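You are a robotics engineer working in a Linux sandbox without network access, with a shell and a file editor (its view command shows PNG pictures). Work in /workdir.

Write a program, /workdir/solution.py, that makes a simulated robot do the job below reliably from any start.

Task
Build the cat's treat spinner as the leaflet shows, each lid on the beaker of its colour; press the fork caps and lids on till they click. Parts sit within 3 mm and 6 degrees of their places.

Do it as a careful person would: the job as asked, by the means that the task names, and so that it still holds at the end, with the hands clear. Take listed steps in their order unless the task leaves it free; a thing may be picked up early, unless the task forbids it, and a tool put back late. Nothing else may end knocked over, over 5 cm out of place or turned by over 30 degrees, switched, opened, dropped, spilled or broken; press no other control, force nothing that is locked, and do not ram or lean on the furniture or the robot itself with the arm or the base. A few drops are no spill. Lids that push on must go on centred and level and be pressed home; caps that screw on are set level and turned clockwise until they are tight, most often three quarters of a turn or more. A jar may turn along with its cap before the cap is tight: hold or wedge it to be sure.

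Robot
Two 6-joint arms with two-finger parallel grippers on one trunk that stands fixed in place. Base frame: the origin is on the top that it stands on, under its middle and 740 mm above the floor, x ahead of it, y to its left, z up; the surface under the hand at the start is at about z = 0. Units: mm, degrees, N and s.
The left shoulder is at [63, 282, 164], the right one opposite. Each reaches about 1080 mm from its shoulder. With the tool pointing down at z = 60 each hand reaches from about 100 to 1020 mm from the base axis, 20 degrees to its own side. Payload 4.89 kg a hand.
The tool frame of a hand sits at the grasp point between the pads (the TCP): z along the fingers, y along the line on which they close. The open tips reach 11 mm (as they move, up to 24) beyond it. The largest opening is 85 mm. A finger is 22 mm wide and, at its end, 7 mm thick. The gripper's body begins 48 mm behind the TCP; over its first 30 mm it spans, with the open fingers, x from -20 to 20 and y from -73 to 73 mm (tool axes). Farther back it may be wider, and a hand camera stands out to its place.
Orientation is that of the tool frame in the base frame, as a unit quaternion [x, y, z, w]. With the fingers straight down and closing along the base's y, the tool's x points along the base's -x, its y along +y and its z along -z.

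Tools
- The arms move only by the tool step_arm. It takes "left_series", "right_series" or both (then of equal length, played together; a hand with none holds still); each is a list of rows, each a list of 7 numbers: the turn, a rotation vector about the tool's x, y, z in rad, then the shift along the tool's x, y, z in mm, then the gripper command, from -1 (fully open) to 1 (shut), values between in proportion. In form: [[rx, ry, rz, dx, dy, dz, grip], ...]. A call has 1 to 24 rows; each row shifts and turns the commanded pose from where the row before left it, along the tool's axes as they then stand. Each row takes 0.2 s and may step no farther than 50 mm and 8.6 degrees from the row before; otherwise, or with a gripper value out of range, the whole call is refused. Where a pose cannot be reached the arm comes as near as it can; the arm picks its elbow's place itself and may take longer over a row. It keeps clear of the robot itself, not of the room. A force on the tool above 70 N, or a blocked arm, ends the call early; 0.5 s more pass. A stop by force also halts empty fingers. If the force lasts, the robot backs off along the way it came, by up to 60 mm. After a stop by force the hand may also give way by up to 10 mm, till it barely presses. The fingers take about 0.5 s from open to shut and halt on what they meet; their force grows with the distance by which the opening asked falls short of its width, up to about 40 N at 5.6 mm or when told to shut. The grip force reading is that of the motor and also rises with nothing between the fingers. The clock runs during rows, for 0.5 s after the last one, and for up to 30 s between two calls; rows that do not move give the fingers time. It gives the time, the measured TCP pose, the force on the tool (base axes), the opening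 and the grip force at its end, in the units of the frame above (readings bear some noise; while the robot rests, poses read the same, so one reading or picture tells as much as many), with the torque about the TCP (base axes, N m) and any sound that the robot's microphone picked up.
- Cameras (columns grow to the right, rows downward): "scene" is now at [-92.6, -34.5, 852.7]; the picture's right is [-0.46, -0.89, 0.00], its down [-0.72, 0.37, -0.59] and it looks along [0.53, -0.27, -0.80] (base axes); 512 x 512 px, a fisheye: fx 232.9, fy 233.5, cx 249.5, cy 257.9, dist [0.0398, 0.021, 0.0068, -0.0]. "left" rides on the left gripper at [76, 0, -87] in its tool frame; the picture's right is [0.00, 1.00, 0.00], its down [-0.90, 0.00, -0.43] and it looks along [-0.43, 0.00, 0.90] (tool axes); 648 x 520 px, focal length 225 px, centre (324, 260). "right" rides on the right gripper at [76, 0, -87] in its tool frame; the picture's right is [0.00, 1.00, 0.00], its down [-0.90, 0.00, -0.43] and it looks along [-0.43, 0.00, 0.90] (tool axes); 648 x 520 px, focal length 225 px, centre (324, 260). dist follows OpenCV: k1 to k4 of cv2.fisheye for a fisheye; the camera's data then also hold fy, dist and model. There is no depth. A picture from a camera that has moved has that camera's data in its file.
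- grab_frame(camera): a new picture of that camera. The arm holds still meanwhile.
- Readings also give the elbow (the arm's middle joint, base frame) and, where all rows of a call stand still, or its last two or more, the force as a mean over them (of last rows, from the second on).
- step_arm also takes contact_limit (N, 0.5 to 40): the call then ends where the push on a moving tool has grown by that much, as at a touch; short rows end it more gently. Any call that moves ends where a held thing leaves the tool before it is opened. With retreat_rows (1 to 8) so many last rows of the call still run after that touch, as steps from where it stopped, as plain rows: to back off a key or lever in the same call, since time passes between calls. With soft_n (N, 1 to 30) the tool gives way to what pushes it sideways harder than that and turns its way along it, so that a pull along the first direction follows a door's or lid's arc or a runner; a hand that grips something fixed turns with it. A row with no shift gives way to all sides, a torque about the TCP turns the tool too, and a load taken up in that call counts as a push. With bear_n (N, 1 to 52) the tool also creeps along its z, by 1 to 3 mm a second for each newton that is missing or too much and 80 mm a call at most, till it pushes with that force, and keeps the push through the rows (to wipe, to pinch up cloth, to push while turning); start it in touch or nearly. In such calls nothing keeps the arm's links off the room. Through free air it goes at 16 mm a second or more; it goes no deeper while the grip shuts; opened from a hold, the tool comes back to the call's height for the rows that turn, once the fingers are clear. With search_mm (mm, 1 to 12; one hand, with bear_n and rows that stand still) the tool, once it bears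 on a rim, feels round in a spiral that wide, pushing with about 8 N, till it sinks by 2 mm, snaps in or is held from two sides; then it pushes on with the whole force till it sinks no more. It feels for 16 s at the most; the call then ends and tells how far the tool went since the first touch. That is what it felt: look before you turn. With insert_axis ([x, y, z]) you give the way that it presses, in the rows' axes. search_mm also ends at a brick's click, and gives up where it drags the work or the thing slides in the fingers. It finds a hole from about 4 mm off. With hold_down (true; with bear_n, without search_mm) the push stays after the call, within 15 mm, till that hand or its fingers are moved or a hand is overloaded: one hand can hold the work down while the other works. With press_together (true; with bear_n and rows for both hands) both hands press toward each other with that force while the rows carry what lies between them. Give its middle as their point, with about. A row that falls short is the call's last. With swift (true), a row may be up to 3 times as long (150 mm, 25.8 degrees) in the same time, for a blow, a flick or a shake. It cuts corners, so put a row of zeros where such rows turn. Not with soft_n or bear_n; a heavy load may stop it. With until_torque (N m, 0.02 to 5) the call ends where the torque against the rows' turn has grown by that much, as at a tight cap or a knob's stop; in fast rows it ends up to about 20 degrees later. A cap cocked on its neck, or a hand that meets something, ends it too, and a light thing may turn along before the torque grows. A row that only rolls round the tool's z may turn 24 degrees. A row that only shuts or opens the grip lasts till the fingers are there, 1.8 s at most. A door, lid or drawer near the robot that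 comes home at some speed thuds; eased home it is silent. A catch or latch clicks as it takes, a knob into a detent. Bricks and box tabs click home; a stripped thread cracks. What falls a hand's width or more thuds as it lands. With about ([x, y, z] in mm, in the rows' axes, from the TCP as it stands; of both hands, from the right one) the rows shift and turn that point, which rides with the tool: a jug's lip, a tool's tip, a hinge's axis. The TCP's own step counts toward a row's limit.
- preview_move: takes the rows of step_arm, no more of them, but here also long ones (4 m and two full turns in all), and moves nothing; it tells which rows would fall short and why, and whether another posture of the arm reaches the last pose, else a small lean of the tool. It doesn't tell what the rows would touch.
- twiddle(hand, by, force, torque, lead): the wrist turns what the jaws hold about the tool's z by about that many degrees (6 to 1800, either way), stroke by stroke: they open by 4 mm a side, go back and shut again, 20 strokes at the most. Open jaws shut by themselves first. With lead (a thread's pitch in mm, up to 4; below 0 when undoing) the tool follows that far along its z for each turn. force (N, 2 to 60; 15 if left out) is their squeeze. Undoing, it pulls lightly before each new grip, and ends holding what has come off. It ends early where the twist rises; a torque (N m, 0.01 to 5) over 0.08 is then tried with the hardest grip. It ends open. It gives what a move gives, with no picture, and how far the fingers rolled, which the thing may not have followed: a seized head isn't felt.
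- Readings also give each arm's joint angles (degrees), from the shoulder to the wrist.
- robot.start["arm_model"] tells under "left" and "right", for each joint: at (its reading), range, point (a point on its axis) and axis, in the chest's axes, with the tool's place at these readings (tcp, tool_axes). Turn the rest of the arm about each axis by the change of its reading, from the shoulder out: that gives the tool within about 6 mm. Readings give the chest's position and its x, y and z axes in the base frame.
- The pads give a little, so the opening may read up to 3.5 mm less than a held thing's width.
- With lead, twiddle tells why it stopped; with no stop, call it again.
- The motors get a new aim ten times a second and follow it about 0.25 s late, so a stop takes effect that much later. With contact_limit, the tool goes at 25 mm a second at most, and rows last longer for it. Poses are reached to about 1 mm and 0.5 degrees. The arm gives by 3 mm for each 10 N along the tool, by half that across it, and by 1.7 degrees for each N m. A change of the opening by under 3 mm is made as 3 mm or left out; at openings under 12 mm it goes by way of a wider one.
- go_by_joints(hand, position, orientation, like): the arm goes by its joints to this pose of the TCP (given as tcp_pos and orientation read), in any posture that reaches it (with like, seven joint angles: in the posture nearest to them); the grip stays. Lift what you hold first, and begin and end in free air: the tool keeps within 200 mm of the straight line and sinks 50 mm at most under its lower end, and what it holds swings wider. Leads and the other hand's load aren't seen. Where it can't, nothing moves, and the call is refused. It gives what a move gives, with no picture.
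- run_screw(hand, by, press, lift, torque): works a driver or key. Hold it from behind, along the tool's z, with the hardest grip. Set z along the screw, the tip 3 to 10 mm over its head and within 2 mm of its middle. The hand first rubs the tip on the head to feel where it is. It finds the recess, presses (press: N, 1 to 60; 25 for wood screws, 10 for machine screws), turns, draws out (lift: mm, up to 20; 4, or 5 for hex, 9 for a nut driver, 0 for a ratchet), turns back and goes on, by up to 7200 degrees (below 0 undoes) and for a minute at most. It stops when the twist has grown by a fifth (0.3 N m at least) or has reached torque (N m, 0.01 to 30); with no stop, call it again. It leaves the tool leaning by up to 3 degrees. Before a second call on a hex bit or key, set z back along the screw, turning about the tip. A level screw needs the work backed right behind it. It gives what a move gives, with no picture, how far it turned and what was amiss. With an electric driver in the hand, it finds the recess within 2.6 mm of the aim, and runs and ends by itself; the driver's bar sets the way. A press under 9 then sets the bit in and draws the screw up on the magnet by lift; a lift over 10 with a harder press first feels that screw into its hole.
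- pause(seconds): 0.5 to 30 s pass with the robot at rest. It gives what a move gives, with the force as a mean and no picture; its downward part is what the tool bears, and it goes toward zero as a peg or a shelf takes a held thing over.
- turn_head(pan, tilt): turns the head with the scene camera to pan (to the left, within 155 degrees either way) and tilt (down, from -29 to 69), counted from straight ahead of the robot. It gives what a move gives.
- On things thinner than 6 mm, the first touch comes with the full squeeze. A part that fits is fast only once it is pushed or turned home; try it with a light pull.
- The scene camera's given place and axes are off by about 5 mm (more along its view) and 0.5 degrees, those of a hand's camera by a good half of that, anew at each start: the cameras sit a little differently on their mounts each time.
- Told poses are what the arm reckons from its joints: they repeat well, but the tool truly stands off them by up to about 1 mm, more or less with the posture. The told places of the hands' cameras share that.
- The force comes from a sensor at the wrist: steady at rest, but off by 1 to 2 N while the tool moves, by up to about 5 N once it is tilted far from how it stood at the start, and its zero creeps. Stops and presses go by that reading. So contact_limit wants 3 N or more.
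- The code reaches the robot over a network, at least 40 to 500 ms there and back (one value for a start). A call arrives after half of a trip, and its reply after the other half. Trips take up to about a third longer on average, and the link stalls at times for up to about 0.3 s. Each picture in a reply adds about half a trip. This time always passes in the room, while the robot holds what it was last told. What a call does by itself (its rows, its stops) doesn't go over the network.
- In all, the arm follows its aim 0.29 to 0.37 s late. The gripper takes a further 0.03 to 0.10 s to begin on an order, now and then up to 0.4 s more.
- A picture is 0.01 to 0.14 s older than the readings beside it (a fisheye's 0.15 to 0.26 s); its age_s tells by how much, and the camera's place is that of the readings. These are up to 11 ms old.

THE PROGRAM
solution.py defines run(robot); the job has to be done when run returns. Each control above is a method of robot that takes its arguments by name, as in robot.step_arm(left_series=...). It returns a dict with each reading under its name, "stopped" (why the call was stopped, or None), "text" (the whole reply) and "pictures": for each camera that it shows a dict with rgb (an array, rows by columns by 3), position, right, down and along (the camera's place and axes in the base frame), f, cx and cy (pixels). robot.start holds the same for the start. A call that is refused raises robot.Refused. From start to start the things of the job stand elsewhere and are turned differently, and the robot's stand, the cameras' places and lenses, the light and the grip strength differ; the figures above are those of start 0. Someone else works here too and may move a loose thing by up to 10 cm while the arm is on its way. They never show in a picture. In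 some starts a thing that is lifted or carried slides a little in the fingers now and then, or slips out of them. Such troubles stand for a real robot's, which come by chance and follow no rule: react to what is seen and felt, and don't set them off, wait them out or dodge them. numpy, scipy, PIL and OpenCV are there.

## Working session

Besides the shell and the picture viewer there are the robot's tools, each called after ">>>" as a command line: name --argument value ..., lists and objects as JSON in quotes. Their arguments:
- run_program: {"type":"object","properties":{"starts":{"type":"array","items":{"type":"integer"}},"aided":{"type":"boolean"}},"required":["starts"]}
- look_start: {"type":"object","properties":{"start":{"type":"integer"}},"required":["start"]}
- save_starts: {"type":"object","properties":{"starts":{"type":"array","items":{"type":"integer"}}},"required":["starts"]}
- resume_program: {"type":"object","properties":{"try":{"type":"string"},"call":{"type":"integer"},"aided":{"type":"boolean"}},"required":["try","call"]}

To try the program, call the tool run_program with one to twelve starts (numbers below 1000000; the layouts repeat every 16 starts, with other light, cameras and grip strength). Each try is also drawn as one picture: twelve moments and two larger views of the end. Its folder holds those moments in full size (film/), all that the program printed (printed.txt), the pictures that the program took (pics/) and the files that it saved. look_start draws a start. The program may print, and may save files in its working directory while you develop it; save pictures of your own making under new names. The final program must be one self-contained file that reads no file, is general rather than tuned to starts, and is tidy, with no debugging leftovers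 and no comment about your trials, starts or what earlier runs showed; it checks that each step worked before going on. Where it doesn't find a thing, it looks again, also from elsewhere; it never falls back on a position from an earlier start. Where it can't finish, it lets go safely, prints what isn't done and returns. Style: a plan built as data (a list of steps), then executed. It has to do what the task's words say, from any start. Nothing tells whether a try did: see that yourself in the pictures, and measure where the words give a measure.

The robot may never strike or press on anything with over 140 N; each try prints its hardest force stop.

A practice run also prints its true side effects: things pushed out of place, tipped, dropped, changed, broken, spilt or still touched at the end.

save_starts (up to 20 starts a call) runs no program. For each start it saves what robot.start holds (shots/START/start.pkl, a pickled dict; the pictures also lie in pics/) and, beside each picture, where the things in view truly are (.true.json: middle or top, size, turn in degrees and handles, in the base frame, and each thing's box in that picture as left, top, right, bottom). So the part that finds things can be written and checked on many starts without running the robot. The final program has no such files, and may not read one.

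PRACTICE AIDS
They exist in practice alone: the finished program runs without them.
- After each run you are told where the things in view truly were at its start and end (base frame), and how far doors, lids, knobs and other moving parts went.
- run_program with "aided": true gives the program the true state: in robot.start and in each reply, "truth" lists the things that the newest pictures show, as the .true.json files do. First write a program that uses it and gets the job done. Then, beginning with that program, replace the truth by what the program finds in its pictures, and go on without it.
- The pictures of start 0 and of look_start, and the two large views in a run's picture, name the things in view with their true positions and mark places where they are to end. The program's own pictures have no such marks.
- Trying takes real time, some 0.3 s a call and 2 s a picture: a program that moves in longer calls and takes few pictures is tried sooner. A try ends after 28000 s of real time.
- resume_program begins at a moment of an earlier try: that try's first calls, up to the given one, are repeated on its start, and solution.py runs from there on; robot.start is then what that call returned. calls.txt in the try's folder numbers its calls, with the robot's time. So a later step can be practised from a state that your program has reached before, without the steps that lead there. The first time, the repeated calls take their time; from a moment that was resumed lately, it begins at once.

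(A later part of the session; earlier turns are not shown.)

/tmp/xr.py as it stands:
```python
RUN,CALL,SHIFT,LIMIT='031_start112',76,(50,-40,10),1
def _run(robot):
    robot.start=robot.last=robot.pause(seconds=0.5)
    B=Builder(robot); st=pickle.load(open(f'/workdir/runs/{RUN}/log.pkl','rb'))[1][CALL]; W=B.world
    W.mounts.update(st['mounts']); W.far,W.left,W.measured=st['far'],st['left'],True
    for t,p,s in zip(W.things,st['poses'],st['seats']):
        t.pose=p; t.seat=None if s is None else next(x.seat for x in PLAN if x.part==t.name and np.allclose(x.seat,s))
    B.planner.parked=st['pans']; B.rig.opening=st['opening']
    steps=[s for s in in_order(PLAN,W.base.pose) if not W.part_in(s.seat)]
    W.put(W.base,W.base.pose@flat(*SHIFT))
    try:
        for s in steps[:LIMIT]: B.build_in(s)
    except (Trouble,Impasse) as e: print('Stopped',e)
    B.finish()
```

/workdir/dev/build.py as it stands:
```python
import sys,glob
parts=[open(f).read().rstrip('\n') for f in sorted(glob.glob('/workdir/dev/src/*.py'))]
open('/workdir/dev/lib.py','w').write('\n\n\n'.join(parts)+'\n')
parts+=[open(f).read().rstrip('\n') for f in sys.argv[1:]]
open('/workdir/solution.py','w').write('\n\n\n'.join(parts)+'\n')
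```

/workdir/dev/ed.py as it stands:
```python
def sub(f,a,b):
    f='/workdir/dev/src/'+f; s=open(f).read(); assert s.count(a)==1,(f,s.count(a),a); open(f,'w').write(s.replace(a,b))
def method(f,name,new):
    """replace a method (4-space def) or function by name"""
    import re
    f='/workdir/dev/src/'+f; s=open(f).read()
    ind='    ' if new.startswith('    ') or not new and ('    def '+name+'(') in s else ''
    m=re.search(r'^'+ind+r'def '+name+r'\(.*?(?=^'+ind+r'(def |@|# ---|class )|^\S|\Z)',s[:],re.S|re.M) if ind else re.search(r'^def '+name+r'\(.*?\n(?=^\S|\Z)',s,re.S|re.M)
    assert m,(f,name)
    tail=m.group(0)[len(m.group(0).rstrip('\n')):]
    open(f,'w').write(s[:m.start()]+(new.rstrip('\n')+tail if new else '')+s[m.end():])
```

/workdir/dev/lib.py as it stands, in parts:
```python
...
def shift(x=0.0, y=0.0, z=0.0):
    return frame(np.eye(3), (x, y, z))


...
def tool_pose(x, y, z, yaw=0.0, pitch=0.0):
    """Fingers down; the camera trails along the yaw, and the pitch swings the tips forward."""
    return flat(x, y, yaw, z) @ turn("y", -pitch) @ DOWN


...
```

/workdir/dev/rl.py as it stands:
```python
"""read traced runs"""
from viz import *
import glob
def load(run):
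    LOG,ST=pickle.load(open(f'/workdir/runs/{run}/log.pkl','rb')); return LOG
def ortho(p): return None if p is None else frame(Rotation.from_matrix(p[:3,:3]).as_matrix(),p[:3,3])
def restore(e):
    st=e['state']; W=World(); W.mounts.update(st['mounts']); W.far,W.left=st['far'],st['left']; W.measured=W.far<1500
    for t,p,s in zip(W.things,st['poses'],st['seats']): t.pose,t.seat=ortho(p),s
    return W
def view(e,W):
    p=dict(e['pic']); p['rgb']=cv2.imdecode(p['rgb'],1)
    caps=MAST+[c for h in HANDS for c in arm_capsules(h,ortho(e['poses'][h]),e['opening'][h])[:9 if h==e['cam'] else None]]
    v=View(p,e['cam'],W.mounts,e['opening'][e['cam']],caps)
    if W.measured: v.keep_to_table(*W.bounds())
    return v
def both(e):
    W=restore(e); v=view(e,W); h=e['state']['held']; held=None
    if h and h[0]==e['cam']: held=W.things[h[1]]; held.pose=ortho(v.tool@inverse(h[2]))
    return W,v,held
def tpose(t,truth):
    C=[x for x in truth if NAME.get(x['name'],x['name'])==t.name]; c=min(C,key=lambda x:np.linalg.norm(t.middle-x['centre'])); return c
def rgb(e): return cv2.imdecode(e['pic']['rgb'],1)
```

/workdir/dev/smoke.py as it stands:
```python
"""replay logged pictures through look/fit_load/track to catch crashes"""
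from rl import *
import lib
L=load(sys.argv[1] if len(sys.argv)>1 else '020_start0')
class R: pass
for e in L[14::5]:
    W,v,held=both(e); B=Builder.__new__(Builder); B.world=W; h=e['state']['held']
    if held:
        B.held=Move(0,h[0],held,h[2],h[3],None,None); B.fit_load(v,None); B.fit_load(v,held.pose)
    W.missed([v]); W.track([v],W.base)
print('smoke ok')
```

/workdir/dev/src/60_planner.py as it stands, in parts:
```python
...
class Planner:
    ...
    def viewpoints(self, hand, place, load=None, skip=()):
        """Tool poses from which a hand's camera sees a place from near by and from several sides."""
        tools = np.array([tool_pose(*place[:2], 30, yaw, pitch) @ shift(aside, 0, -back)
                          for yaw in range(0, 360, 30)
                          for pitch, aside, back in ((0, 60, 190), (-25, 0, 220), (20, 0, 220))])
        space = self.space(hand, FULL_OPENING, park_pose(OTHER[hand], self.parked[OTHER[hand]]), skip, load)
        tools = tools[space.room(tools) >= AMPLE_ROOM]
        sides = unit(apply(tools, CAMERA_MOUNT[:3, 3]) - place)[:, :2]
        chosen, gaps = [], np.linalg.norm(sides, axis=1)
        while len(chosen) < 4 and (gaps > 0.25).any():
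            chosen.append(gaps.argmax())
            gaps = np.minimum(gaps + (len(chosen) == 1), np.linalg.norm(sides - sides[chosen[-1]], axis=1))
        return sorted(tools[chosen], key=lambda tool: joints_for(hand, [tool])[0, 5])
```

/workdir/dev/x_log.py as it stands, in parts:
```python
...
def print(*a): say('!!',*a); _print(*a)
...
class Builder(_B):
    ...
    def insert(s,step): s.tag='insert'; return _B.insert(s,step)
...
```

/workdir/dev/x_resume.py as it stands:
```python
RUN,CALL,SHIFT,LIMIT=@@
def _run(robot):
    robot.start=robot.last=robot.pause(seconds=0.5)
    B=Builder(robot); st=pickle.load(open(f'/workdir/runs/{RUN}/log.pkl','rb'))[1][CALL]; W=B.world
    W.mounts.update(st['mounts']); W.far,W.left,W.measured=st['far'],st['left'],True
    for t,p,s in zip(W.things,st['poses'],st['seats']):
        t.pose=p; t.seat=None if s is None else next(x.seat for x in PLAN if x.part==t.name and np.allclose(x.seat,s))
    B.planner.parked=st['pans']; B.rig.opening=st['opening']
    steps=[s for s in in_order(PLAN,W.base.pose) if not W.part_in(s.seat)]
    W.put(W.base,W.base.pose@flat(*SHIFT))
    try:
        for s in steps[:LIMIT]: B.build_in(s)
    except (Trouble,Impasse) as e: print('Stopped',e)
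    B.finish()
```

```bash
cd /workdir && cut -c1-170 runs/032_start112/trace.txt; sed "s/@@/'031_start112',236,(-30,60,-12),1/" dev/x_resume.py > /tmp/xr.py && python3 dev/build.py dev/x_log.py /tmp/xr.py
```

```text
STEP upright call 1 pic 0 t=66
 take upright [418.1, 66.9, 56.5] right cost 0.6 tilt 0/0 park (30, 230, 580) 
   ref  2 [-0.1, -0.3, 0.1, 0.0, 0.0, 0.0] ev 0.83/62 
   took: moved [-0.4, 0.3] w 30.0
   load 3 [-0.0, -0.0, -0.5, -0.0, 0.0, -0.0] ev 0.71/62 
!! upright: the base is not where it was
 examine [252.4, -119.0, 13.1] pic 4 call 18
   load 4 [0.1, -0.0, -0.4, -0.0, -0.2, 0.0] ev 0.80/62 
   load 5 [0.0, -0.0, 0.7, -0.0, 0.1, -0.0] ev 0.72/60 
   load 6 [-0.0, 0.0, 0.2, -0.0, 0.0, -0.0] ev 0.53/40 
   load 7 [-0.4, -0.0, -0.4, -0.0, 0.1, -0.0] ev 0.79/62 
   load 8 [0.3, -0.0, 0.4, -0.0, -0.2, 0.0] ev 0.89/60 
   aim base [0.3, 0.3, 0.0, 0.0, 0.0, 0.1] ev 0.89/178 host [0.0, 0.0] 
   load 9 [-0.1, -0.0, -0.4, -0.0, 0.0, 0.0] ev 0.85/62 
   aim base [0.2, 0.1, 0.2, 0.0, 0.0, 0.1] ev 0.87/128 host [0.0, 0.0] 
    . 43 [('contact_limit', 6)] touch  F [-0.3, 0.6, 0.8] w 30.0 
   lower 6 -> [0.2, 0.3, -0.9] clicks 0
    . 44 [('contact_limit', 14)] touch  F [-0.8, 0.5, 1.7] w 30.0 
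   lower 14 -> [0.4, 0.3, -1.0] clicks 0
   released 
   sits upright [-0.6, 0.2, 1.3, 0.1, 0.6, 0.1] ev 0.87/76
END t=131 calls 49 pics 11 simtime 186.2
```

>>> resume_program --try "031_start112" --call 236

```text
start 112: the program ran to its end; ended at 395 s after 42 calls; force stops 0; side effects: none; picture: runs/033_start112/film.png
truly, at the start (base frame, mm): spinner base middle [291.0, -66.0, 14.0], turned -89.0 degrees; treat trough middle [119.0, 198.0, 11.0], turned -25.0 degrees; upright middle [418.0, 67.0, 57.0], turned 41.0 degrees; upright middle [138.0, 38.0, 57.0], turned 168.0 degrees; upright middle [288.0, 281.0, 57.0], turned -159.0 degrees; upright middle [412.0, 353.0, 57.0], turned -90.0 degrees; red beaker middle [479.0, -146.0, 40.0], turned -104.0 degrees; yellow beaker middle [410.0, -460.0, 40.0], turned -51.0 degrees; blue beaker middle [345.0, -327.0, 40.0], turned -115.0 degrees; fork cap middle [448.0, 203.0, 9.0], turned -128.0 degrees; fork cap middle [354.0, 194.0, 9.0], turned 160.0 degrees; fork cap middle [645.0, 190.0, 9.0], turned -85.0 degrees; fork cap middle [313.0, 334.0, 9.0], turned 164.0 degrees; red lid middle [440.0, -269.0, 8.0], turned 72.0 degrees; yellow lid middle [149.0, -287.0, 8.0], turned 90.0 degrees; blue lid middle [219.0, -389.0, 8.0], turned -44.0 degrees
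truly, at the end (base frame, mm): spinner base middle [291.0, -66.0, 14.0], turned -89.0 degrees; treat trough middle [245.0, -68.0, 31.0], turned -89.0 degrees; upright middle [322.0, -109.0, 66.0], turned -89.0 degrees; upright middle [320.0, -22.0, 66.0], turned 91.0 degrees; upright middle [318.0, 64.0, 66.0], turned 91.0 degrees; upright middle [324.0, -194.0, 66.0], turned -89.0 degrees; red beaker middle [319.0, 20.0, 91.0], turned -89.0 degrees; yellow beaker middle [321.0, -66.0, 91.0], turned 91.0 degrees; blue beaker middle [323.0, -152.0, 91.0], turned -89.0 degrees; fork cap middle [318.0, 64.0, 125.0], turned -89.0 degrees; fork cap middle [354.0, 194.0, 9.0], turned 160.0 degrees; fork cap middle [645.0, 190.0, 9.0], turned -85.0 degrees; fork cap middle [313.0, 334.0, 9.0], turned 164.0 degrees; red lid middle [440.0, -269.0, 8.0], turned 72.0 degrees; yellow lid middle [149.0, -287.0, 8.0], turned 90.0 degrees; blue lid middle [219.0, -389.0, 8.0], turned -44.0 degrees
cap: the base is not where it was
```

```bash
cd /workdir && python3 - <<'E'
import sys; sys.path.insert(0,'/workdir/dev')
from ed import *
sub('60_planner.py','''        tools = np.array([tool_pose(*place[:2], 30, yaw, pitch) @ shift(aside, 0, -back)
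''','''        height = 30 if load is None else 70
        tools = np.array([tool_pose(*place[:2], height, yaw, pitch) @ shift(aside, 0, -back)
''')
E
python3 dev/build.py dev/x_log.py && timeout 100 python3 dev/smoke.py
```

```text
smoke ok
```

>>> run_program --starts '[132,133,134,136,137,138,139,140]'

```text
start 132: the program ran to its end; ended at 738 s after 418 calls; force stops 0; side effects: none; picture: runs/034_start132/film.png
truly, at the start (base frame, mm): spinner base middle [332.0, 33.0, 14.0], turned 91.0 degrees; treat trough middle [80.0, 205.0, 11.0], turned -167.0 degrees; upright middle [306.0, 240.0, 57.0], turned 55.0 degrees; upright middle [397.0, 270.0, 57.0], turned -167.0 degrees; upright middle [482.0, 467.0, 57.0], turned -91.0 degrees; upright middle [463.0, 237.0, 57.0], turned -56.0 degrees; red beaker middle [615.0, -186.0, 40.0], turned 8.0 degrees; yellow beaker middle [344.0, -300.0, 40.0], turned -138.0 degrees; fork cap middle [170.0, 36.0, 9.0], turned 69.0 degrees; fork cap middle [324.0, 409.0, 9.0], turned -170.0 degrees; fork cap middle [406.0, 395.0, 9.0], turned -6.0 degrees; red lid middle [202.0, -359.0, 8.0], turned -172.0 degrees; yellow lid middle [139.0, -84.0, 8.0], turned 96.0 degrees; blue lid middle [360.0, -443.0, 8.0], turned 112.0 degrees; leaflet middle [637.0, 155.0, 133.0], turned -85.0 degrees
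truly, at the end (base frame, mm): spinner base middle [332.0, 33.0, 14.0], turned 91.0 degrees; treat trough middle [379.0, 34.0, 31.0], turned -89.0 degrees; upright middle [302.0, 75.0, 66.0], turned 91.0 degrees; upright middle [304.0, -97.0, 66.0], turned -89.0 degrees; upright middle [301.0, 161.0, 66.0], turned 91.0 degrees; upright middle [303.0, -11.0, 66.0], turned -89.0 degrees; red beaker middle [304.0, -54.0, 91.0], turned -89.0 degrees; yellow beaker middle [303.0, 32.0, 91.0], turned -89.0 degrees; blue beaker middle [302.0, 118.0, 91.0], turned -89.0 degrees; fork cap middle [302.0, 75.0, 125.0], turned 91.0 degrees; fork cap middle [301.0, 160.0, 125.0], turned 91.0 degrees; fork cap middle [304.0, -97.0, 125.0], turned 91.0 degrees; fork cap middle [303.0, -11.0, 125.0], turned -89.0 degrees; red lid middle [304.0, -54.0, 131.0], turned -132.0 degrees; yellow lid middle [303.0, 32.0, 131.0], turned 77.0 degrees; blue lid middle [302.0, 118.0, 131.0], turned -124.0 degrees

start 133: the program ran to its end; ended at 675 s after 412 calls; force stops 0; side effects: none; picture: runs/034_start133/film.png
truly, at the start (base frame, mm): spinner base middle [301.0, 41.0, 14.0], turned -89.0 degrees; treat trough middle [536.0, 387.0, 11.0], turned -20.0 degrees; upright middle [249.0, 247.0, 57.0], turned 65.0 degrees; upright middle [509.0, 259.0, 57.0], turned 51.0 degrees; upright middle [177.0, 280.0, 57.0], turned -47.0 degrees; red beaker middle [407.0, -303.0, 40.0], turned 163.0 degrees; yellow beaker middle [454.0, -92.0, 40.0], turned -81.0 degrees; blue beaker middle [354.0, -481.0, 40.0], turned -132.0 degrees; fork cap middle [137.0, 103.0, 9.0], turned -47.0 degrees; fork cap middle [478.0, 205.0, 9.0], turned 143.0 degrees; fork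 cap middle [413.0, 480.0, 9.0], turned 99.0 degrees; red lid middle [265.0, -236.0, 8.0], turned 162.0 degrees; yellow lid middle [125.0, -255.0, 8.0], turned 92.0 degrees; blue lid middle [542.0, -379.0, 8.0], turned 177.0 degrees; leaflet middle [624.0, -27.0, 133.0], turned -89.0 degrees
truly, at the end (base frame, mm): spinner base middle [301.0, 41.0, 14.0], turned -89.0 degrees; treat trough middle [255.0, 41.0, 31.0], turned -89.0 degrees; upright middle [330.0, 84.0, 66.0], turned -89.0 degrees; upright middle [329.0, 171.0, 66.0], turned -89.0 degrees; upright middle [331.0, -2.0, 66.0], turned -89.0 degrees; upright middle [333.0, -87.0, 66.0], turned -89.0 degrees; red beaker middle [329.0, 127.0, 91.0], turned 90.0 degrees; yellow beaker middle [331.0, 41.0, 91.0], turned -89.0 degrees; blue beaker middle [332.0, -44.0, 91.0], turned -89.0 degrees; fork cap middle [329.0, 171.0, 125.0], turned -89.0 degrees; fork cap middle [333.0, -87.0, 125.0], turned -88.0 degrees; fork cap middle [330.0, 84.0, 125.0], turned 91.0 degrees; fork cap middle [331.0, -2.0, 125.0], turned -89.0 degrees; red lid middle [329.0, 127.0, 131.0], turned 140.0 degrees; yellow lid middle [331.0, 41.0, 131.0], turned 124.0 degrees; blue lid middle [332.0, -44.0, 131.0], turned -85.0 degrees
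red lid: things are not as they were round the red lid

start 134: the program ran to its end; ended at 680 s after 439 calls; force stops 0; side effects: none; picture: runs/034_start134/film.png
truly, at the start (base frame, mm): spinner base middle [253.0, -45.0, 14.0], turned -91.0 degrees; treat trough middle [333.0, 275.0, 11.0], turned -87.0 degrees; upright middle [557.0, 343.0, 57.0], turned 41.0 degrees; upright middle [482.0, 7.0, 57.0], turned 77.0 degrees; upright middle [416.0, 194.0, 57.0], turned -1.0 degrees; upright middle [202.0, 335.0, 57.0], turned -76.0 degrees; red beaker middle [476.0, -79.0, 40.0], turned 114.0 degrees; yellow beaker middle [356.0, -297.0, 40.0], turned 127.0 degrees; blue beaker middle [485.0, -243.0, 40.0], turned 145.0 degrees; fork cap middle [425.0, 378.0, 9.0], turned 37.0 degrees; fork cap middle [242.0, 500.0, 9.0], turned 135.0 degrees; fork cap middle [63.0, 69.0, 9.0], turned 117.0 degrees; red lid middle [247.0, -583.0, 8.0], turned 122.0 degrees; yellow lid middle [187.0, -289.0, 8.0], turned 1.0 degrees; blue lid middle [384.0, -481.0, 8.0], turned -129.0 degrees; leaflet middle [646.0, -32.0, 133.0], turned -90.0 degrees
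truly, at the end (base frame, mm): spinner base middle [253.0, -45.0, 14.0], turned -91.0 degrees; treat trough middle [208.0, -44.0, 31.0], turned -91.0 degrees; upright middle [283.0, -89.0, 66.0], turned -91.0 degrees; upright middle [285.0, 83.0, 66.0], turned 89.0 degrees; upright middle [284.0, -3.0, 66.0], turned 90.0 degrees; upright middle [283.0, -174.0, 66.0], turned 90.0 degrees; red beaker middle [285.0, 40.0, 91.0], turned 89.0 degrees; yellow beaker middle [284.0, -46.0, 91.0], turned -90.0 degrees; blue beaker middle [283.0, -132.0, 91.0], turned -90.0 degrees; fork cap middle [285.0, 82.0, 125.0], turned 90.0 degrees; fork cap middle [284.0, -3.0, 125.0], turned 89.0 degrees; fork cap middle [283.0, -174.0, 125.0], turned 90.0 degrees; fork cap middle [283.0, -89.0, 125.0], turned -90.0 degrees; red lid middle [285.0, 40.0, 131.0], turned -78.0 degrees; yellow lid middle [284.0, -46.0, 131.0], turned -2.0 degrees; blue lid middle [283.0, -132.0, 131.0], turned -8.0 degrees
yellow beaker: things are not as they were round the yellow beaker
cap: the cap stuck 3 mm above its seat

start 136: the program ran to its end; ended at 685 s after 409 calls; force stops 0; side effects: none; picture: runs/034_start136/film.png
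truly, at the start (base frame, mm): spinner base middle [298.0, -182.0, 14.0], turned -27.0 degrees; treat trough middle [416.0, 170.0, 11.0], turned -74.0 degrees; upright middle [278.0, 202.0, 57.0], turned -87.0 degrees; upright middle [541.0, 17.0, 57.0], turned -8.0 degrees; upright middle [316.0, 263.0, 57.0], turned 172.0 degrees; upright middle [450.0, 347.0, 57.0], turned 89.0 degrees; red beaker middle [446.0, -407.0, 40.0], turned -56.0 degrees; yellow beaker middle [348.0, -393.0, 40.0], turned 106.0 degrees; blue beaker middle [495.0, -556.0, 40.0], turned -124.0 degrees; fork cap middle [270.0, 9.0, 9.0], turned -50.0 degrees; fork cap middle [523.0, 214.0, 9.0], turned 156.0 degrees; fork cap middle [272.0, 97.0, 9.0], turned 75.0 degrees; fork cap middle [387.0, 354.0, 9.0], turned -76.0 degrees; red lid middle [145.0, -604.0, 8.0], turned -100.0 degrees; blue lid middle [336.0, -563.0, 8.0], turned 42.0 degrees; leaflet middle [647.0, -235.0, 133.0], turned -94.0 degrees
truly, at the end (base frame, mm): spinner base middle [298.0, -182.0, 14.0], turned -27.0 degrees; treat trough middle [277.0, -223.0, 31.0], turned -27.0 degrees; upright middle [350.0, -174.0, 66.0], turned -27.0 degrees; upright middle [273.0, -135.0, 66.0], turned -27.0 degrees; upright middle [197.0, -97.0, 66.0], turned 153.0 degrees; upright middle [427.0, -213.0, 66.0], turned -27.0 degrees; red beaker middle [235.0, -115.0, 91.0], turned -27.0 degrees; yellow beaker middle [313.0, -155.0, 91.0], turned 154.0 degrees; blue beaker middle [389.0, -194.0, 91.0], turned -26.0 degrees; fork cap middle [273.0, -135.0, 125.0], turned 153.0 degrees; fork cap middle [350.0, -174.0, 125.0], turned 153.0 degrees; fork cap middle [197.0, -97.0, 125.0], turned -27.0 degrees; fork cap middle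 [427.0, -213.0, 125.0], turned -27.0 degrees; red lid middle [235.0, -115.0, 131.0], turned -51.0 degrees; yellow lid middle [313.0, -155.0, 131.0], turned -130.0 degrees; blue lid middle [389.0, -194.0, 131.0], turned 74.0 degrees
red beaker: things are not as they were round the red beaker

start 137: the program ran to its end; ended at 535 s after 393 calls; force stops 0; side effects: none; picture: runs/034_start137/film.png
truly, at the start (base frame, mm): spinner base middle [275.0, -136.0, 14.0], turned 170.0 degrees; treat trough middle [289.0, 302.0, 11.0], turned -63.0 degrees; upright middle [438.0, 64.0, 57.0], turned 113.0 degrees; upright middle [495.0, -150.0, 57.0], turned -125.0 degrees; upright middle [139.0, 15.0, 57.0], turned 11.0 degrees; upright middle [449.0, 227.0, 57.0], turned -86.0 degrees; red beaker middle [535.0, -328.0, 40.0], turned -143.0 degrees; yellow beaker middle [413.0, -352.0, 40.0], turned -83.0 degrees; blue beaker middle [513.0, -450.0, 40.0], turned 92.0 degrees; fork cap middle [414.0, 161.0, 9.0], turned -100.0 degrees; fork cap middle [518.0, 422.0, 9.0], turned -103.0 degrees; fork cap middle [256.0, 59.0, 9.0], turned 61.0 degrees; fork cap middle [473.0, 145.0, 9.0], turned -148.0 degrees; red lid middle [193.0, -522.0, 8.0], turned 51.0 degrees; blue lid middle [364.0, -535.0, 8.0], turned -15.0 degrees; leaflet middle [636.0, -29.0, 133.0], turned -88.0 degrees
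truly, at the end (base frame, mm): spinner base middle [275.0, -136.0, 14.0], turned 170.0 degrees; treat trough middle [283.0, -90.0, 31.0], turned 170.0 degrees; upright middle [143.0, -144.0, 66.0], turned -10.0 degrees; upright middle [397.0, -187.0, 66.0], turned 170.0 degrees; upright middle [228.0, -158.0, 66.0], turned -10.0 degrees; upright middle [313.0, -173.0, 66.0], turned 170.0 degrees; red beaker middle [355.0, -179.0, 91.0], turned 171.0 degrees; yellow beaker middle [271.0, -166.0, 91.0], turned -9.0 degrees; blue beaker middle [185.0, -151.0, 91.0], turned 171.0 degrees; fork cap middle [228.0, -158.0, 125.0], turned 170.0 degrees; fork cap middle [143.0, -144.0, 125.0], turned 170.0 degrees; fork cap middle [397.0, -187.0, 125.0], turned -10.0 degrees; fork cap middle [313.0, -173.0, 125.0], turned 170.0 degrees; red lid middle [355.0, -179.0, 131.0], turned 87.0 degrees; yellow lid middle [271.0, -166.0, 131.0], turned 89.0 degrees; blue lid middle [185.0, -151.0, 131.0], turned 23.0 degrees

start 138: the program ran to its end; ended at 813 s after 544 calls; force stops 0; side effects: none; picture: runs/034_start138/film.png
truly, at the start (base frame, mm): spinner base middle [285.0, -114.0, 14.0], turned -2.0 degrees; treat trough middle [497.0, 358.0, 11.0], turned -4.0 degrees; upright middle [476.0, 136.0, 57.0], turned 78.0 degrees; upright middle [171.0, 54.0, 57.0], turned -89.0 degrees; upright middle [275.0, 300.0, 57.0], turned -174.0 degrees; upright middle [194.0, 199.0, 57.0], turned -70.0 degrees; red beaker middle [466.0, -361.0, 40.0], turned -126.0 degrees; yellow beaker middle [258.0, -312.0, 40.0], turned -59.0 degrees; blue beaker middle [468.0, -528.0, 40.0], turned -128.0 degrees; fork cap middle [309.0, 201.0, 9.0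], turned -113.0 degrees; fork cap middle [244.0, 46.0, 9.0], turned 178.0 degrees; fork cap middle [500.0, 206.0, 9.0], turned -29.0 degrees; fork cap middle [350.0, 136.0, 9.0], turned 2.0 degrees; red lid middle [310.0, -447.0, 8.0], turned 79.0 degrees; yellow lid middle [370.0, -360.0, 8.0], turned 80.0 degrees; blue lid middle [277.0, -550.0, 8.0], turned -70.0 degrees
truly, at the end (base frame, mm): spinner base middle [285.0, -114.0, 14.0], turned -2.0 degrees; treat trough middle [283.0, -161.0, 31.0], turned -2.0 degrees; upright middle [415.0, -89.0, 66.0], turned 178.0 degrees; upright middle [243.0, -82.0, 66.0], turned -2.0 degrees; upright middle [157.0, -79.0, 66.0], turned 178.0 degrees; upright middle [329.0, -86.0, 66.0], turned -2.0 degrees; red beaker middle [201.0, -81.0, 91.0], turned 178.0 degrees; yellow beaker middle [287.0, -84.0, 91.0], turned -2.0 degrees; blue beaker middle [372.0, -88.0, 91.0], turned 178.0 degrees; fork cap middle [243.0, -82.0, 125.0], turned 178.0 degrees; fork cap middle [158.0, -79.0, 125.0], turned 178.0 degrees; fork cap middle [415.0, -89.0, 125.0], turned -2.0 degrees; fork cap middle [329.0, -86.0, 125.0], turned -2.0 degrees; red lid middle [201.0, -81.0, 131.0], turned 121.0 degrees; yellow lid middle [287.0, -84.0, 131.0], turned 87.0 degrees; blue lid middle [372.0, -88.0, 131.0], turned -8.0 degrees
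upright: the upright is not in the fingers
blue beaker: the blue beaker is not in the fingers
cap: the cap stuck 4 mm above its seat
cap: the cap stuck 6 mm above its seat

start 139: the program ran to its end; ended at 1048 s after 606 calls; force stops 0; side effects: none; picture: runs/034_start139/film.png
truly, at the start (base frame, mm): spinner base middle [299.0, 65.0, 14.0], turned -90.0 degrees; treat trough middle [305.0, 399.0, 11.0], turned -91.0 degrees; upright middle [439.0, 369.0, 57.0], turned 71.0 degrees; upright middle [512.0, 582.0, 57.0], turned 2.0 degrees; upright middle [111.0, 131.0, 57.0], turned 139.0 degrees; red beaker middle [541.0, -208.0, 40.0], turned -28.0 degrees; yellow beaker middle [461.0, 46.0, 40.0], turned -61.0 degrees; blue beaker middle [489.0, -322.0, 40.0], turned -177.0 degrees; fork cap middle [462.0, 305.0, 9.0], turned -126.0 degrees; fork cap middle [495.0, 171.0, 9.0], turned -6.0 degrees; fork cap middle [91.0, 198.0, 9.0], turned 3.0 degrees; red lid middle [135.0, -172.0, 8.0], turned 37.0 degrees; yellow lid middle [326.0, -269.0, 8.0], turned 16.0 degrees; blue lid middle [414.0, -424.0, 8.0], turned 123.0 degrees; leaflet middle [638.0, 111.0, 133.0], turned -86.0 degrees
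truly, at the end (base frame, mm): spinner base middle [299.0, 65.0, 14.0], turned -90.0 degrees; treat trough middle [253.0, 65.0, 31.0], turned -90.0 degrees; upright middle [329.0, 19.0, 66.0], turned -90.0 degrees; upright middle [329.0, 118.0, 82.0], turned -91.0 degrees; upright middle [348.0, 310.0, 11.0], turned 92.0 degrees; upright middle [329.0, -66.0, 66.0], turned -90.0 degrees; red beaker middle [322.0, 183.0, 67.0], turned 119.0 degrees; yellow beaker middle [330.0, 63.0, 71.0], turned -90.0 degrees; blue beaker middle [329.0, -25.0, 91.0], turned -90.0 degrees; fork cap middle [370.0, 365.0, 12.0], turned -112.0 degrees; fork cap middle [329.0, 93.0, 136.0], turned 89.0 degrees; fork cap middle [329.0, -68.0, 125.0], turned 90.0 degrees; fork cap middle [329.0, 16.0, 125.0], turned 90.0 degrees; red lid middle [313.0, 154.0, 93.0], turned 29.0 degrees; yellow lid middle [333.0, -4.0, 140.0], turned -139.0 degrees; blue lid middle [414.0, -424.0, 8.0], turned 123.0 degrees
blue beaker: things are not as they were round the blue beaker
yellow lid: the base is not where it was
yellow lid: the base is not where it was
yellow lid: the base is not where it was
yellow lid: the base is not where it was
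yellow lid: the base is not where it was
yellow lid: the base is not where it was
yellow lid: the base is not where it was
yellow lid: the base is not where it was
yellow lid: the base is not where it was
yellow lid: the base is not where it was
yellow lid: the base is not where it was
yellow lid: the base is not where it was
yellow lid: there is no place to set the yellow lid down
yellow lid: there is no place to set the yellow lid down
yellow lid: there is no place to set the yellow lid down
yellow lid: there is no place to set the yellow lid down
yellow lid: there is no place to set the yellow lid down
Stopped: the yellow lid could not be built in. Not built in: yellow lid, blue lid.

start 140: the program ran to its end; ended at 553 s after 409 calls; force stops 0; side effects: none; picture: runs/034_start140/film.png
truly, at the start (base frame, mm): spinner base middle [311.0, -27.0, 14.0], turned -89.0 degrees; treat trough middle [538.0, 247.0, 11.0], turned 0.0 degrees; upright middle [189.0, 318.0, 57.0], turned -171.0 degrees; upright middle [384.0, 210.0, 57.0], turned 26.0 degrees; upright middle [344.0, 451.0, 57.0], turned 171.0 degrees; upright middle [102.0, 172.0, 57.0], turned -114.0 degrees; red beaker middle [464.0, -17.0, 40.0], turned -32.0 degrees; yellow beaker middle [564.0, -362.0, 40.0], turned 67.0 degrees; blue beaker middle [452.0, -433.0, 40.0], turned -160.0 degrees; fork cap middle [111.0, 18.0, 9.0], turned -165.0 degrees; fork cap middle [320.0, 216.0, 9.0], turned -65.0 degrees; fork cap middle [459.0, 325.0, 9.0], turned -82.0 degrees; fork cap middle [105.0, 111.0, 9.0], turned -82.0 degrees; red lid middle [316.0, -355.0, 8.0], turned 106.0 degrees; yellow lid middle [205.0, -364.0, 8.0], turned -105.0 degrees; blue lid middle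 [468.0, -290.0, 8.0], turned -93.0 degrees
truly, at the end (base frame, mm): spinner base middle [311.0, -27.0, 14.0], turned -89.0 degrees; treat trough middle [265.0, -28.0, 31.0], turned -89.0 degrees; upright middle [343.0, -155.0, 66.0], turned -89.0 degrees; upright middle [338.0, 103.0, 66.0], turned -89.0 degrees; upright middle [342.0, -69.0, 66.0], turned 91.0 degrees; upright middle [340.0, 17.0, 66.0], turned -89.0 degrees; red beaker middle [339.0, 60.0, 91.0], turned 91.0 degrees; yellow beaker middle [340.0, -27.0, 91.0], turned 91.0 degrees; blue beaker middle [343.0, -113.0, 91.0], turned -89.0 degrees; fork cap middle [343.0, -155.0, 125.0], turned 91.0 degrees; fork cap middle [342.0, -69.0, 125.0], turned 91.0 degrees; fork cap middle [340.0, 17.0, 125.0], turned -88.0 degrees; fork cap middle [338.0, 103.0, 125.0], turned -89.0 degrees; red lid middle [339.0, 60.0, 131.0], turned -145.0 degrees; yellow lid middle [340.0, -27.0, 131.0], turned -56.0 degrees; blue lid middle [343.0, -113.0, 131.0], turned -125.0 degrees
cap: the cap stuck 5 mm above its seat
```

```bash
cd /workdir; awk '/^STEP cap/{n++} n>=4' runs/034_start139/trace.txt | cut -c1-220 | head -70
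```

```text
STEP cap call 317 pic 86 t=492
 take cap [91.9, 197.3, 8.5] right cost 0.8 tilt 0/0 park (-90, 360, 400) 
   ref  88 [0.4, 0.0, 0.4, -0.0, 0.0, 0.0] ev 0.83/24 
   took: moved [-1.6, -0.0] w 36.9
   load 89 [0.0, -0.0, -0.2, 0.0, -0.0, -0.0] ev 0.73/16 
   aim base [-0.4, 0.7, -0.2, 0.1, -0.0, -0.2] ev 0.86/318 host [-0.1, 0.2] 
   load 90 [0.0, 0.0, -0.1, 0.0, -0.0, 0.0] ev 0.62/24 
   aim base [0.1, -0.1, 0.1, -0.0, -0.0, 0.0] ev 0.90/191 host [-0.1, 0.1] 
    . 337 [('contact_limit', 6)] touch  F [-0.5, 0.1, 1.1] w 36.9 
   lower 6 -> [0.8, 0.2, -0.1] clicks 0
    * 338 [('contact_limit', 24)] touch snap F [-0.3, -0.2, 1.8] w 36.9 
   lower 24 -> [0.7, 0.4, -1.5] clicks 1
   released 
STEP red lid call 341 pic 92 t=527
 take red lid [135.2, -172.9, 8.0] left cost 1.1 tilt 0/0 park (30, 230, 580) 
   ref  94 [-0.1, -0.0, 0.6, 0.0, 0.0, -0.0] ev 0.88/26 
   took: moved [-0.4, 0.5] w 56.6
   load 95 [-0.0, 0.0, 0.4, 0.0, 0.0, 0.0] ev 0.87/20 
   aim base [-0.8, 0.9, -0.7, 0.1, -0.0, 0.4] ev 0.75/328 host [-0.3, -0.1] 
   load 96 [-0.0, -0.0, 0.1, 0.0, 0.0, 0.0] ev 0.86/17 
   aim base [-0.1, -0.3, 0.3, -0.0, -0.0, -0.1] ev 0.81/269 host [-0.0, -0.5] 
    . 363 [('contact_limit', 6)] touch  F [-0.1, 0.7, 1.3] w 56.6 
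   lower 6 -> [-0.1, -0.1, 4.7] clicks 0
   lower 24 -> [0.8, -0.7, -3.3] clicks 0
   released 
   sits red lid [0.2, 0.0, 2.7, -0.2, 0.1, 0.0] ev 0.94/36
   PRESS
    * 371 [('contact_limit', 25)] None snap F [-0.9, 0.9, 15.9] w 30.8 
STEP yellow lid call 372 pic 98 t=581
 take yellow lid [325.8, -270.3, 8.0] left cost 0.2 tilt 0/0 park (30, 230, 580) 
   ref  100 [-0.7, 0.5, -0.1, 0.0, 0.0, 0.0] ev 0.84/25 
   took: moved [0.3, 0.7] w 55.9
   load 101 [0.0, 0.0, 0.0, 0.0, 0.0, 0.0] ev 0.81/19 
!! yellow lid: the base is not where it was
 examine [299.5, 65.1, 13.5] pic 102 call 387
   load 102 [0.0, -0.1, 0.3, -0.0, -0.0, 0.0] ev 0.88/19 
   load 103 [-0.1, 0.1, -0.2, -0.0, -0.0, 0.0] ev 0.89/25 
   load 104 [-0.0, 0.0, -0.0, -0.0, -0.0, -0.0] ev 0.89/25 
   load 105 [0.0, -0.0, 0.2, -0.0, -0.0, 0.0] ev 0.90/25 
   load 106 [-0.0, -0.0, -3.8, -0.0, -0.0, 0.0] ev 0.81/22 
!! yellow lid: the base is not where it was
 examine [299.9, 61.1, 13.5] pic 107 call 398
   load 107 [0.1, -0.1, 0.3, 0.0, 0.0, -0.0] ev 0.68/22 
   load 108 [0.7, -0.7, 2.6, -0.0, -0.0, 0.0] ev 0.73/26 
   load 109 [0.6, -0.6, 2.3, -0.0, -0.0, -0.0] ev 0.80/24 
   load 110 [-0.1, 0.1, -0.5, 0.0, 0.0, -0.0] ev 0.74/19 
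   load 111 [-0.0, 0.0, 0.5, -0.0, -0.0, -0.0] ev 0.78/18 
!! yellow lid: the base is not where it was
 examine [299.9, 61.3, 13.5] pic 112 call 411
   load 112 [0.0, -0.1, 0.2, -0.0, -0.0, -0.0] ev 0.73/18 
   load 113 [-0.0, 0.0, -0.0, -0.0, -0.0, 0.0] ev 0.82/24 
   load 114 [-0.1, 0.1, -0.3, 0.0, 0.0, 0.0] ev 0.72/24 
   load 115 [0.0, -0.0, 0.1, 0.0, 0.0, -0.0] ev 0.72/24 
   load 116 [-0.0, 0.0, 0.2, -0.0, -0.0, 0.0] ev 0.76/24 
    . 425 [('contact_limit', 4)] touch  F [0.6, 0.1, 0.8] w 55.9 
   lower 4 -> [1.1, 0.2, -0.1] clicks 0
   released 
 take yellow lid [351.8, -204.6, 8.0] left cost 0.2 tilt 0/0 park (30, 230, 580) 
   ref  120 [-0.1, -0.1, -0.5, -0.0, -0.0, -0.0] ev 0.87/27 
   took: moved [0.0, -0.2] w 56.6
   load 121 [-0.0, -0.0, 0.0, 0.0, 0.0, 0.0] ev 0.87/21 
!! yellow lid: the base is not where it was
 examine [300.1, 61.9, 13.5] pic 122 call 444
   load 122 [-0.1, 0.1, -0.3, -0.0, -0.0, 0.0] ev 0.72/21 
   load 123 [0.1, -0.2, 0.6, -0.0, -0.0, -0.0] ev 0.89/26 
   load 124 [0.0, 0.0, -0.0, 0.0, -0.0, 0.0] ev 0.83/26 
   load 125 [-0.0, 0.0, 0.0, 0.0, -0.0, 0.0] ev 0.85/20 
   load 126 [0.0, 0.0, -0.0, 0.0, 0.0, 0.0] ev 0.85/21 
!! yellow lid: the base is not where it was
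 examine [300.0, 61.4, 13.5] pic 127 call 457
```

View /workdir/runs/034_start139/film.png

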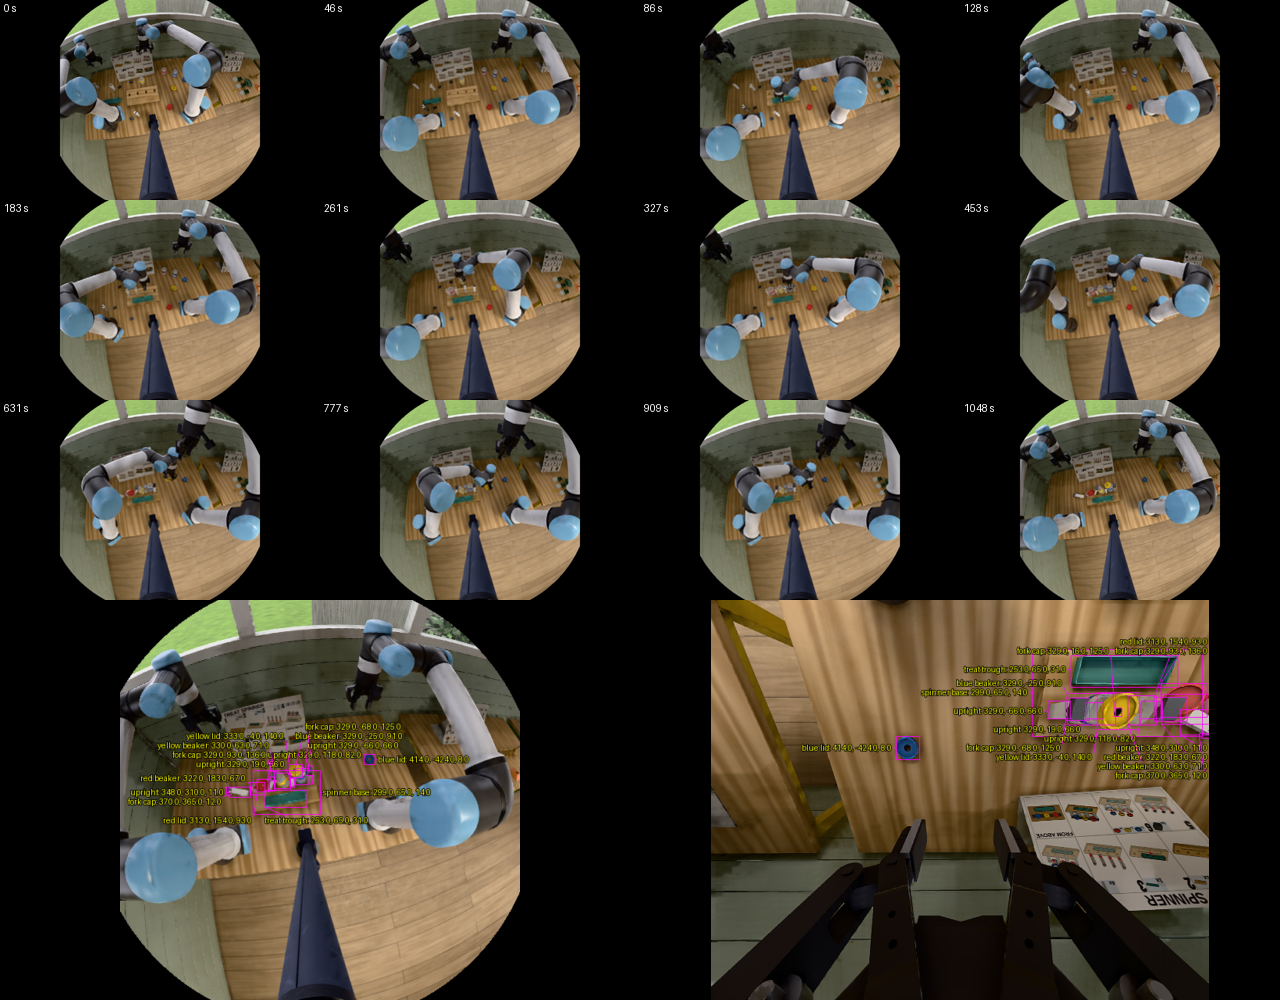

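```bash
cd /workdir && sed -n '364,376p' runs/034_start139/calls.txt; ls runs/034_start139/pics | sed -n '190,206p' | tr '\n' ' '; cd dev && python3 - <<'E'
from rl import *
L=load('034_start139')
ims=[rgb(L[i])[:430] for i in (96,97,98,101)]
for i in (96,97,98,101): print(i,L[i]['name'],L[i]['call'],L[i]['cam'],L[i]['poses'][L[i]['cam']][:3,3].round())
cv2.imwrite('/workdir/view/a.png',np.vstack([np.hstack(ims[:2]),np.hstack(ims[2:])])[...,::-1])
E
grep -h -A3 PRESS /workdir/runs/0[23]*/trace.txt | grep -E "^    [*.]" | cut -c1-150 | sed 's/contact_limit//; s/stopped in row//' | tail -50
```

```text
364 496.6 s step_arm
365 497.7 s step_arm
366 498.8 s step_arm
367 500.5 s step_arm
368 500.6 s grab_frame
369 502.2 s step_arm
370 503.6 s step_arm
371 506.9 s step_arm
372 508.4 s step_arm
373 511.4 s step_arm
374 512.3 s step_arm
375 512.4 s grab_frame
376 512.7 s preview_move
381_right.png 386_left.json 386_left.png 389_left.json 389_left.png 394_left.json 394_left.png 400_left.json 400_left.png 402_left.json 402_left.png 409_left.json 409_left.png 417_left.json 417_left.png 420_left.json 420_left.png 96 insert 361 left [329. 151. 160.]
97 after 368 left [331. 150. 202.]
98 take 375 left [ 327. -270.  153.]
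101 insert 387 left [330.  63. 208.]
    . 538 [('', 40)] touch  F [0.8, -1.0, 2.8] w 12.0 
    . 544 [('', 25)] touch  F [0.8, -1.0, 1.1] w 12.3 
    . 545 [('', 40)] touch  F [0.5, -0.2, 0.3] w 9.2 
    . 562 [('', 25)] touch  F [-0.9, -0.2, 2.6] w 12.0 
    . 563 [('', 40)] touch  F [-0.6, -0.9, 4.4] w 12.0 
    . 570 [('', 25)] touch  F [0.3, -1.7, 3.5] w 12.0 
    . 571 [('', 40)] touch  F [0.2, -0.6, 3.8] w 12.0 
    . 577 [('', 25)] touch  F [0.4, -1.3, 2.6] w 12.3 
    . 578 [('', 40)] touch  F [-0.2, -0.6, 4.0] w 12.0 
    . 593 [('', 25)] touch  F [-0.3, 0.3, 2.1] w 12.0 
    . 594 [('', 40)] touch  F [-0.1, -0.2, 4.4] w 12.3 
    . 611 [('', 25)] touch  F [0.6, -0.2, 1.1] w 12.0 
    . 612 [('', 40)] touch  F [1.3, -1.3, 4.6] w 2.9 
    . 618 [('', 25)] touch  F [0.4, -0.4, 0.8] w 12.3 
    . 619 [('', 40)] touch  F [1.1, -0.4, 1.6] w 12.3 
    . 636 [('', 25)] touch  F [0.2, 0.1, 1.8] w 12.3 
    . 637 [('', 40)] touch  F [-0.8, -0.4, 3.8] w 12.3 
    . 653 [('', 25)] touch  F [0.3, -1.0, 2.0] w 12.0 
    . 654 [('', 40)] touch  F [0.4, -0.4, 3.0] w 12.0 
    . 672 [('', 25)] touch  F [0.2, -0.3, 0.9] w 12.0 
    . 673 [('', 40)] touch  F [0.3, -1.0, 2.5] w 12.3 
    . 690 [('', 25)] touch  F [1.5, -0.9, -0.4] w 12.3 
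    . 691 [('', 40)] touch  F [1.0, 0.5, 0.2] w 8.5 
    . 707 [('', 25)] touch  F [2.0, -0.4, 0.5] w 12.0 
    . 708 [('', 40)] touch  F [1.8, -1.2, 2.6] w 12.3 
    . 714 [('', 25)] touch  F [0.3, -0.1, 2.1] w 12.0 
    . 715 [('', 40)] touch  F [0.4, -0.4, 3.2] w 12.0 
    * 263 [('', 25)] touch snap F [-0.5, -1.5, 2.6] w 12.3 
    * 326 [('', 25)] touch snap F [-0.7, 0.9, 2.0] w 12.0 
    * 354 [('', 25)] touch snap F [-0.4, 0.8, 1.2] w 12.0 
    * 327 [('', 25)] touch snap F [-0.9, -0.4, 2.1] w 12.0 
    * 434 [('', 40)] None snap F [-2.5, 1.0, 23.8] w 29.2 
    * 435 []  4 (left hand): the held thing left the tool; the commanded pose is now the measured one  F [-0.1, -0.6, -1.2] w 30.0 
    * 249 [('', 25)] touch snap F [-0.1, -0.3, 0.8] w 12.0 
    * 326 [('', 25)] touch snap F [-0.7, -1.3, 0.0] w 12.4 
    * 354 [('', 25)] touch snap F [-0.1, -0.6, 2.4] w 12.2 
    * 460 [('', 25)] None snap F [-0.8, -1.5, 18.6] w 27.2 
    * 346 [('', 25)] touch snap F [-0.5, 0.2, 1.9] w 12.1 
    * 446 [('', 25)] None snap F [-0.9, 1.1, 15.0] w 31.3 
    * 39 [('', 25)] touch snap F [0.3, -0.5, 1.0] w 12.0 
    * 360 [('', 25)] None snap F [-1.8, 0.8, 15.7] w 27.5 
    * 361 []  3 (left hand): the held thing left the tool; the commanded pose is now the measured one  F [-0.3, 0.6, -0.4] w 30.0 
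    * 356 [('', 25)] touch snap F [-0.6, 0.1, 1.9] w 12.0 
    * 436 [('', 25)] None snap F [-2.3, -0.1, 18.0] w 30.8 
    * 334 [('', 25)] None snap F [-1.1, 1.7, 21.8] w 11.9 
    * 541 [('', 25)] None snap F [-1.3, -0.4, 18.0] w 26.5 
    * 316 [('', 25)] touch snap F [-0.1, 0.1, 1.9] w 12.2 
    * 371 [('', 25)] None snap F [-0.9, 0.9, 15.9] w 30.8 
    * 354 [('', 25)] None snap F [-1.9, -0.9, 16.9] w 28.0 
    * 355 []  3 (right hand): the held thing left the tool; the commanded pose is now the measured one  F [0.3, -0.7, -0.3] w 30.0 
```

View /workdir/view/a.png

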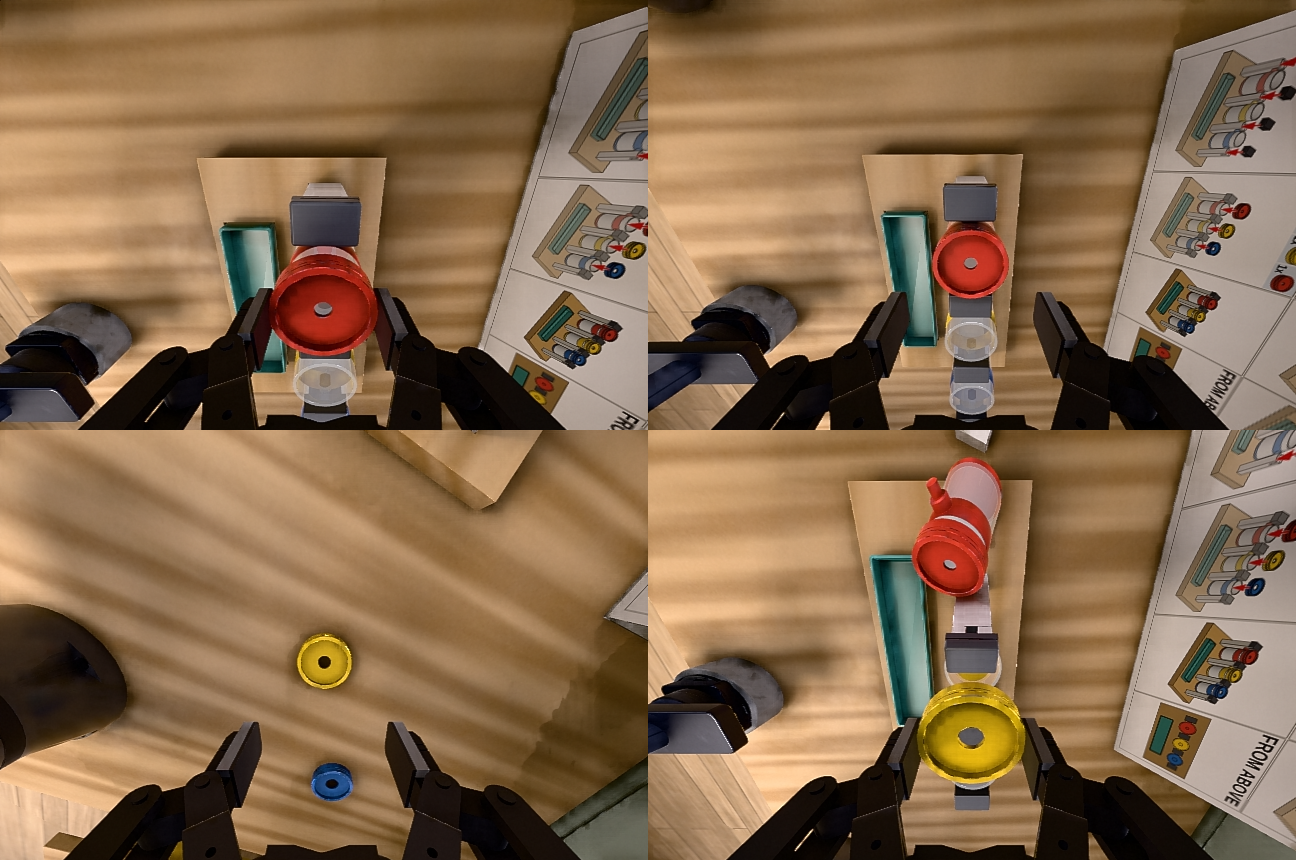

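```bash
cd /workdir && tail -32 runs/034_start139/trace.txt | cut -c1-150 | grep -v "^   load"; grep -E "^   load" runs/034_start139/trace.txt | tail -8; cd dev; python3 - <<'E'
from rl import *
L=load('034_start139'); e=L[-2]; W=restore(e); h=e['state']['held']; print(e['name'],h[0],np.round(h[2],2),h[3]); print(W.base.pose is None)
E
```

```text
   took: moved [0.1, -0.4] w 55.9
!! yellow lid: the base is not where it was
 examine [300.1, 61.1, 13.5] pic 162 call 562
!! yellow lid: the base is not where it was
 examine [300.0, 61.3, 13.5] pic 167 call 575
!! yellow lid: the base is not where it was
 examine [300.4, 61.5, 13.5] pic 172 call 588
!! yellow lid: there is no place to set the yellow lid down
!! yellow lid: there is no place to set the yellow lid down
!! yellow lid: there is no place to set the yellow lid down
!! yellow lid: there is no place to set the yellow lid down
!! yellow lid: there is no place to set the yellow lid down
!! Stopped: the yellow lid could not be built in. Not built in: yellow lid, blue lid.
    . 601 [('contact_limit', 4)] touch  F [0.3, 0.3, 0.9] w 55.5 
   lower 4 -> [-2.8, 2.5, 129.6] clicks 0
   released 
END t=1460 calls 606 pics 177 simtime 1047.7
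   load 168 [-0.0, -0.0, 0.0, -0.0, -0.0, -0.0] ev 0.70/23 
   load 169 [-0.0, 0.0, -0.1, -0.0, -0.0, -0.0] ev 0.79/23 
   load 170 [-0.0, 0.0, -0.1, -0.0, 0.0, -0.0] ev 0.77/17 
   load 171 [-0.0, 0.0, 3.9, -0.0, -0.0, -0.0] ev 0.73/18 
   load 172 [-0.0, 0.0, -0.1, -0.0, 0.0, -0.0] ev 0.85/18 
   load 173 [-0.1, 0.1, -0.2, 0.0, 0.0, -0.0] ev 0.77/23 
   load 174 [-0.0, -0.0, -0.0, -0.0, -0.0, -0.0] ev 0.73/23 
   load 175 [0.8, -1.4, 4.4, -0.0, -0.0, 0.0] ev 0.63/15 
examine left [[-0.5   0.87 -0.   -0.7 ]
 [ 0.87  0.5   0.    1.6 ]
 [ 0.    0.   -1.   14.63]
 [ 0.    0.    0.    1.  ]] 56.8
True
```

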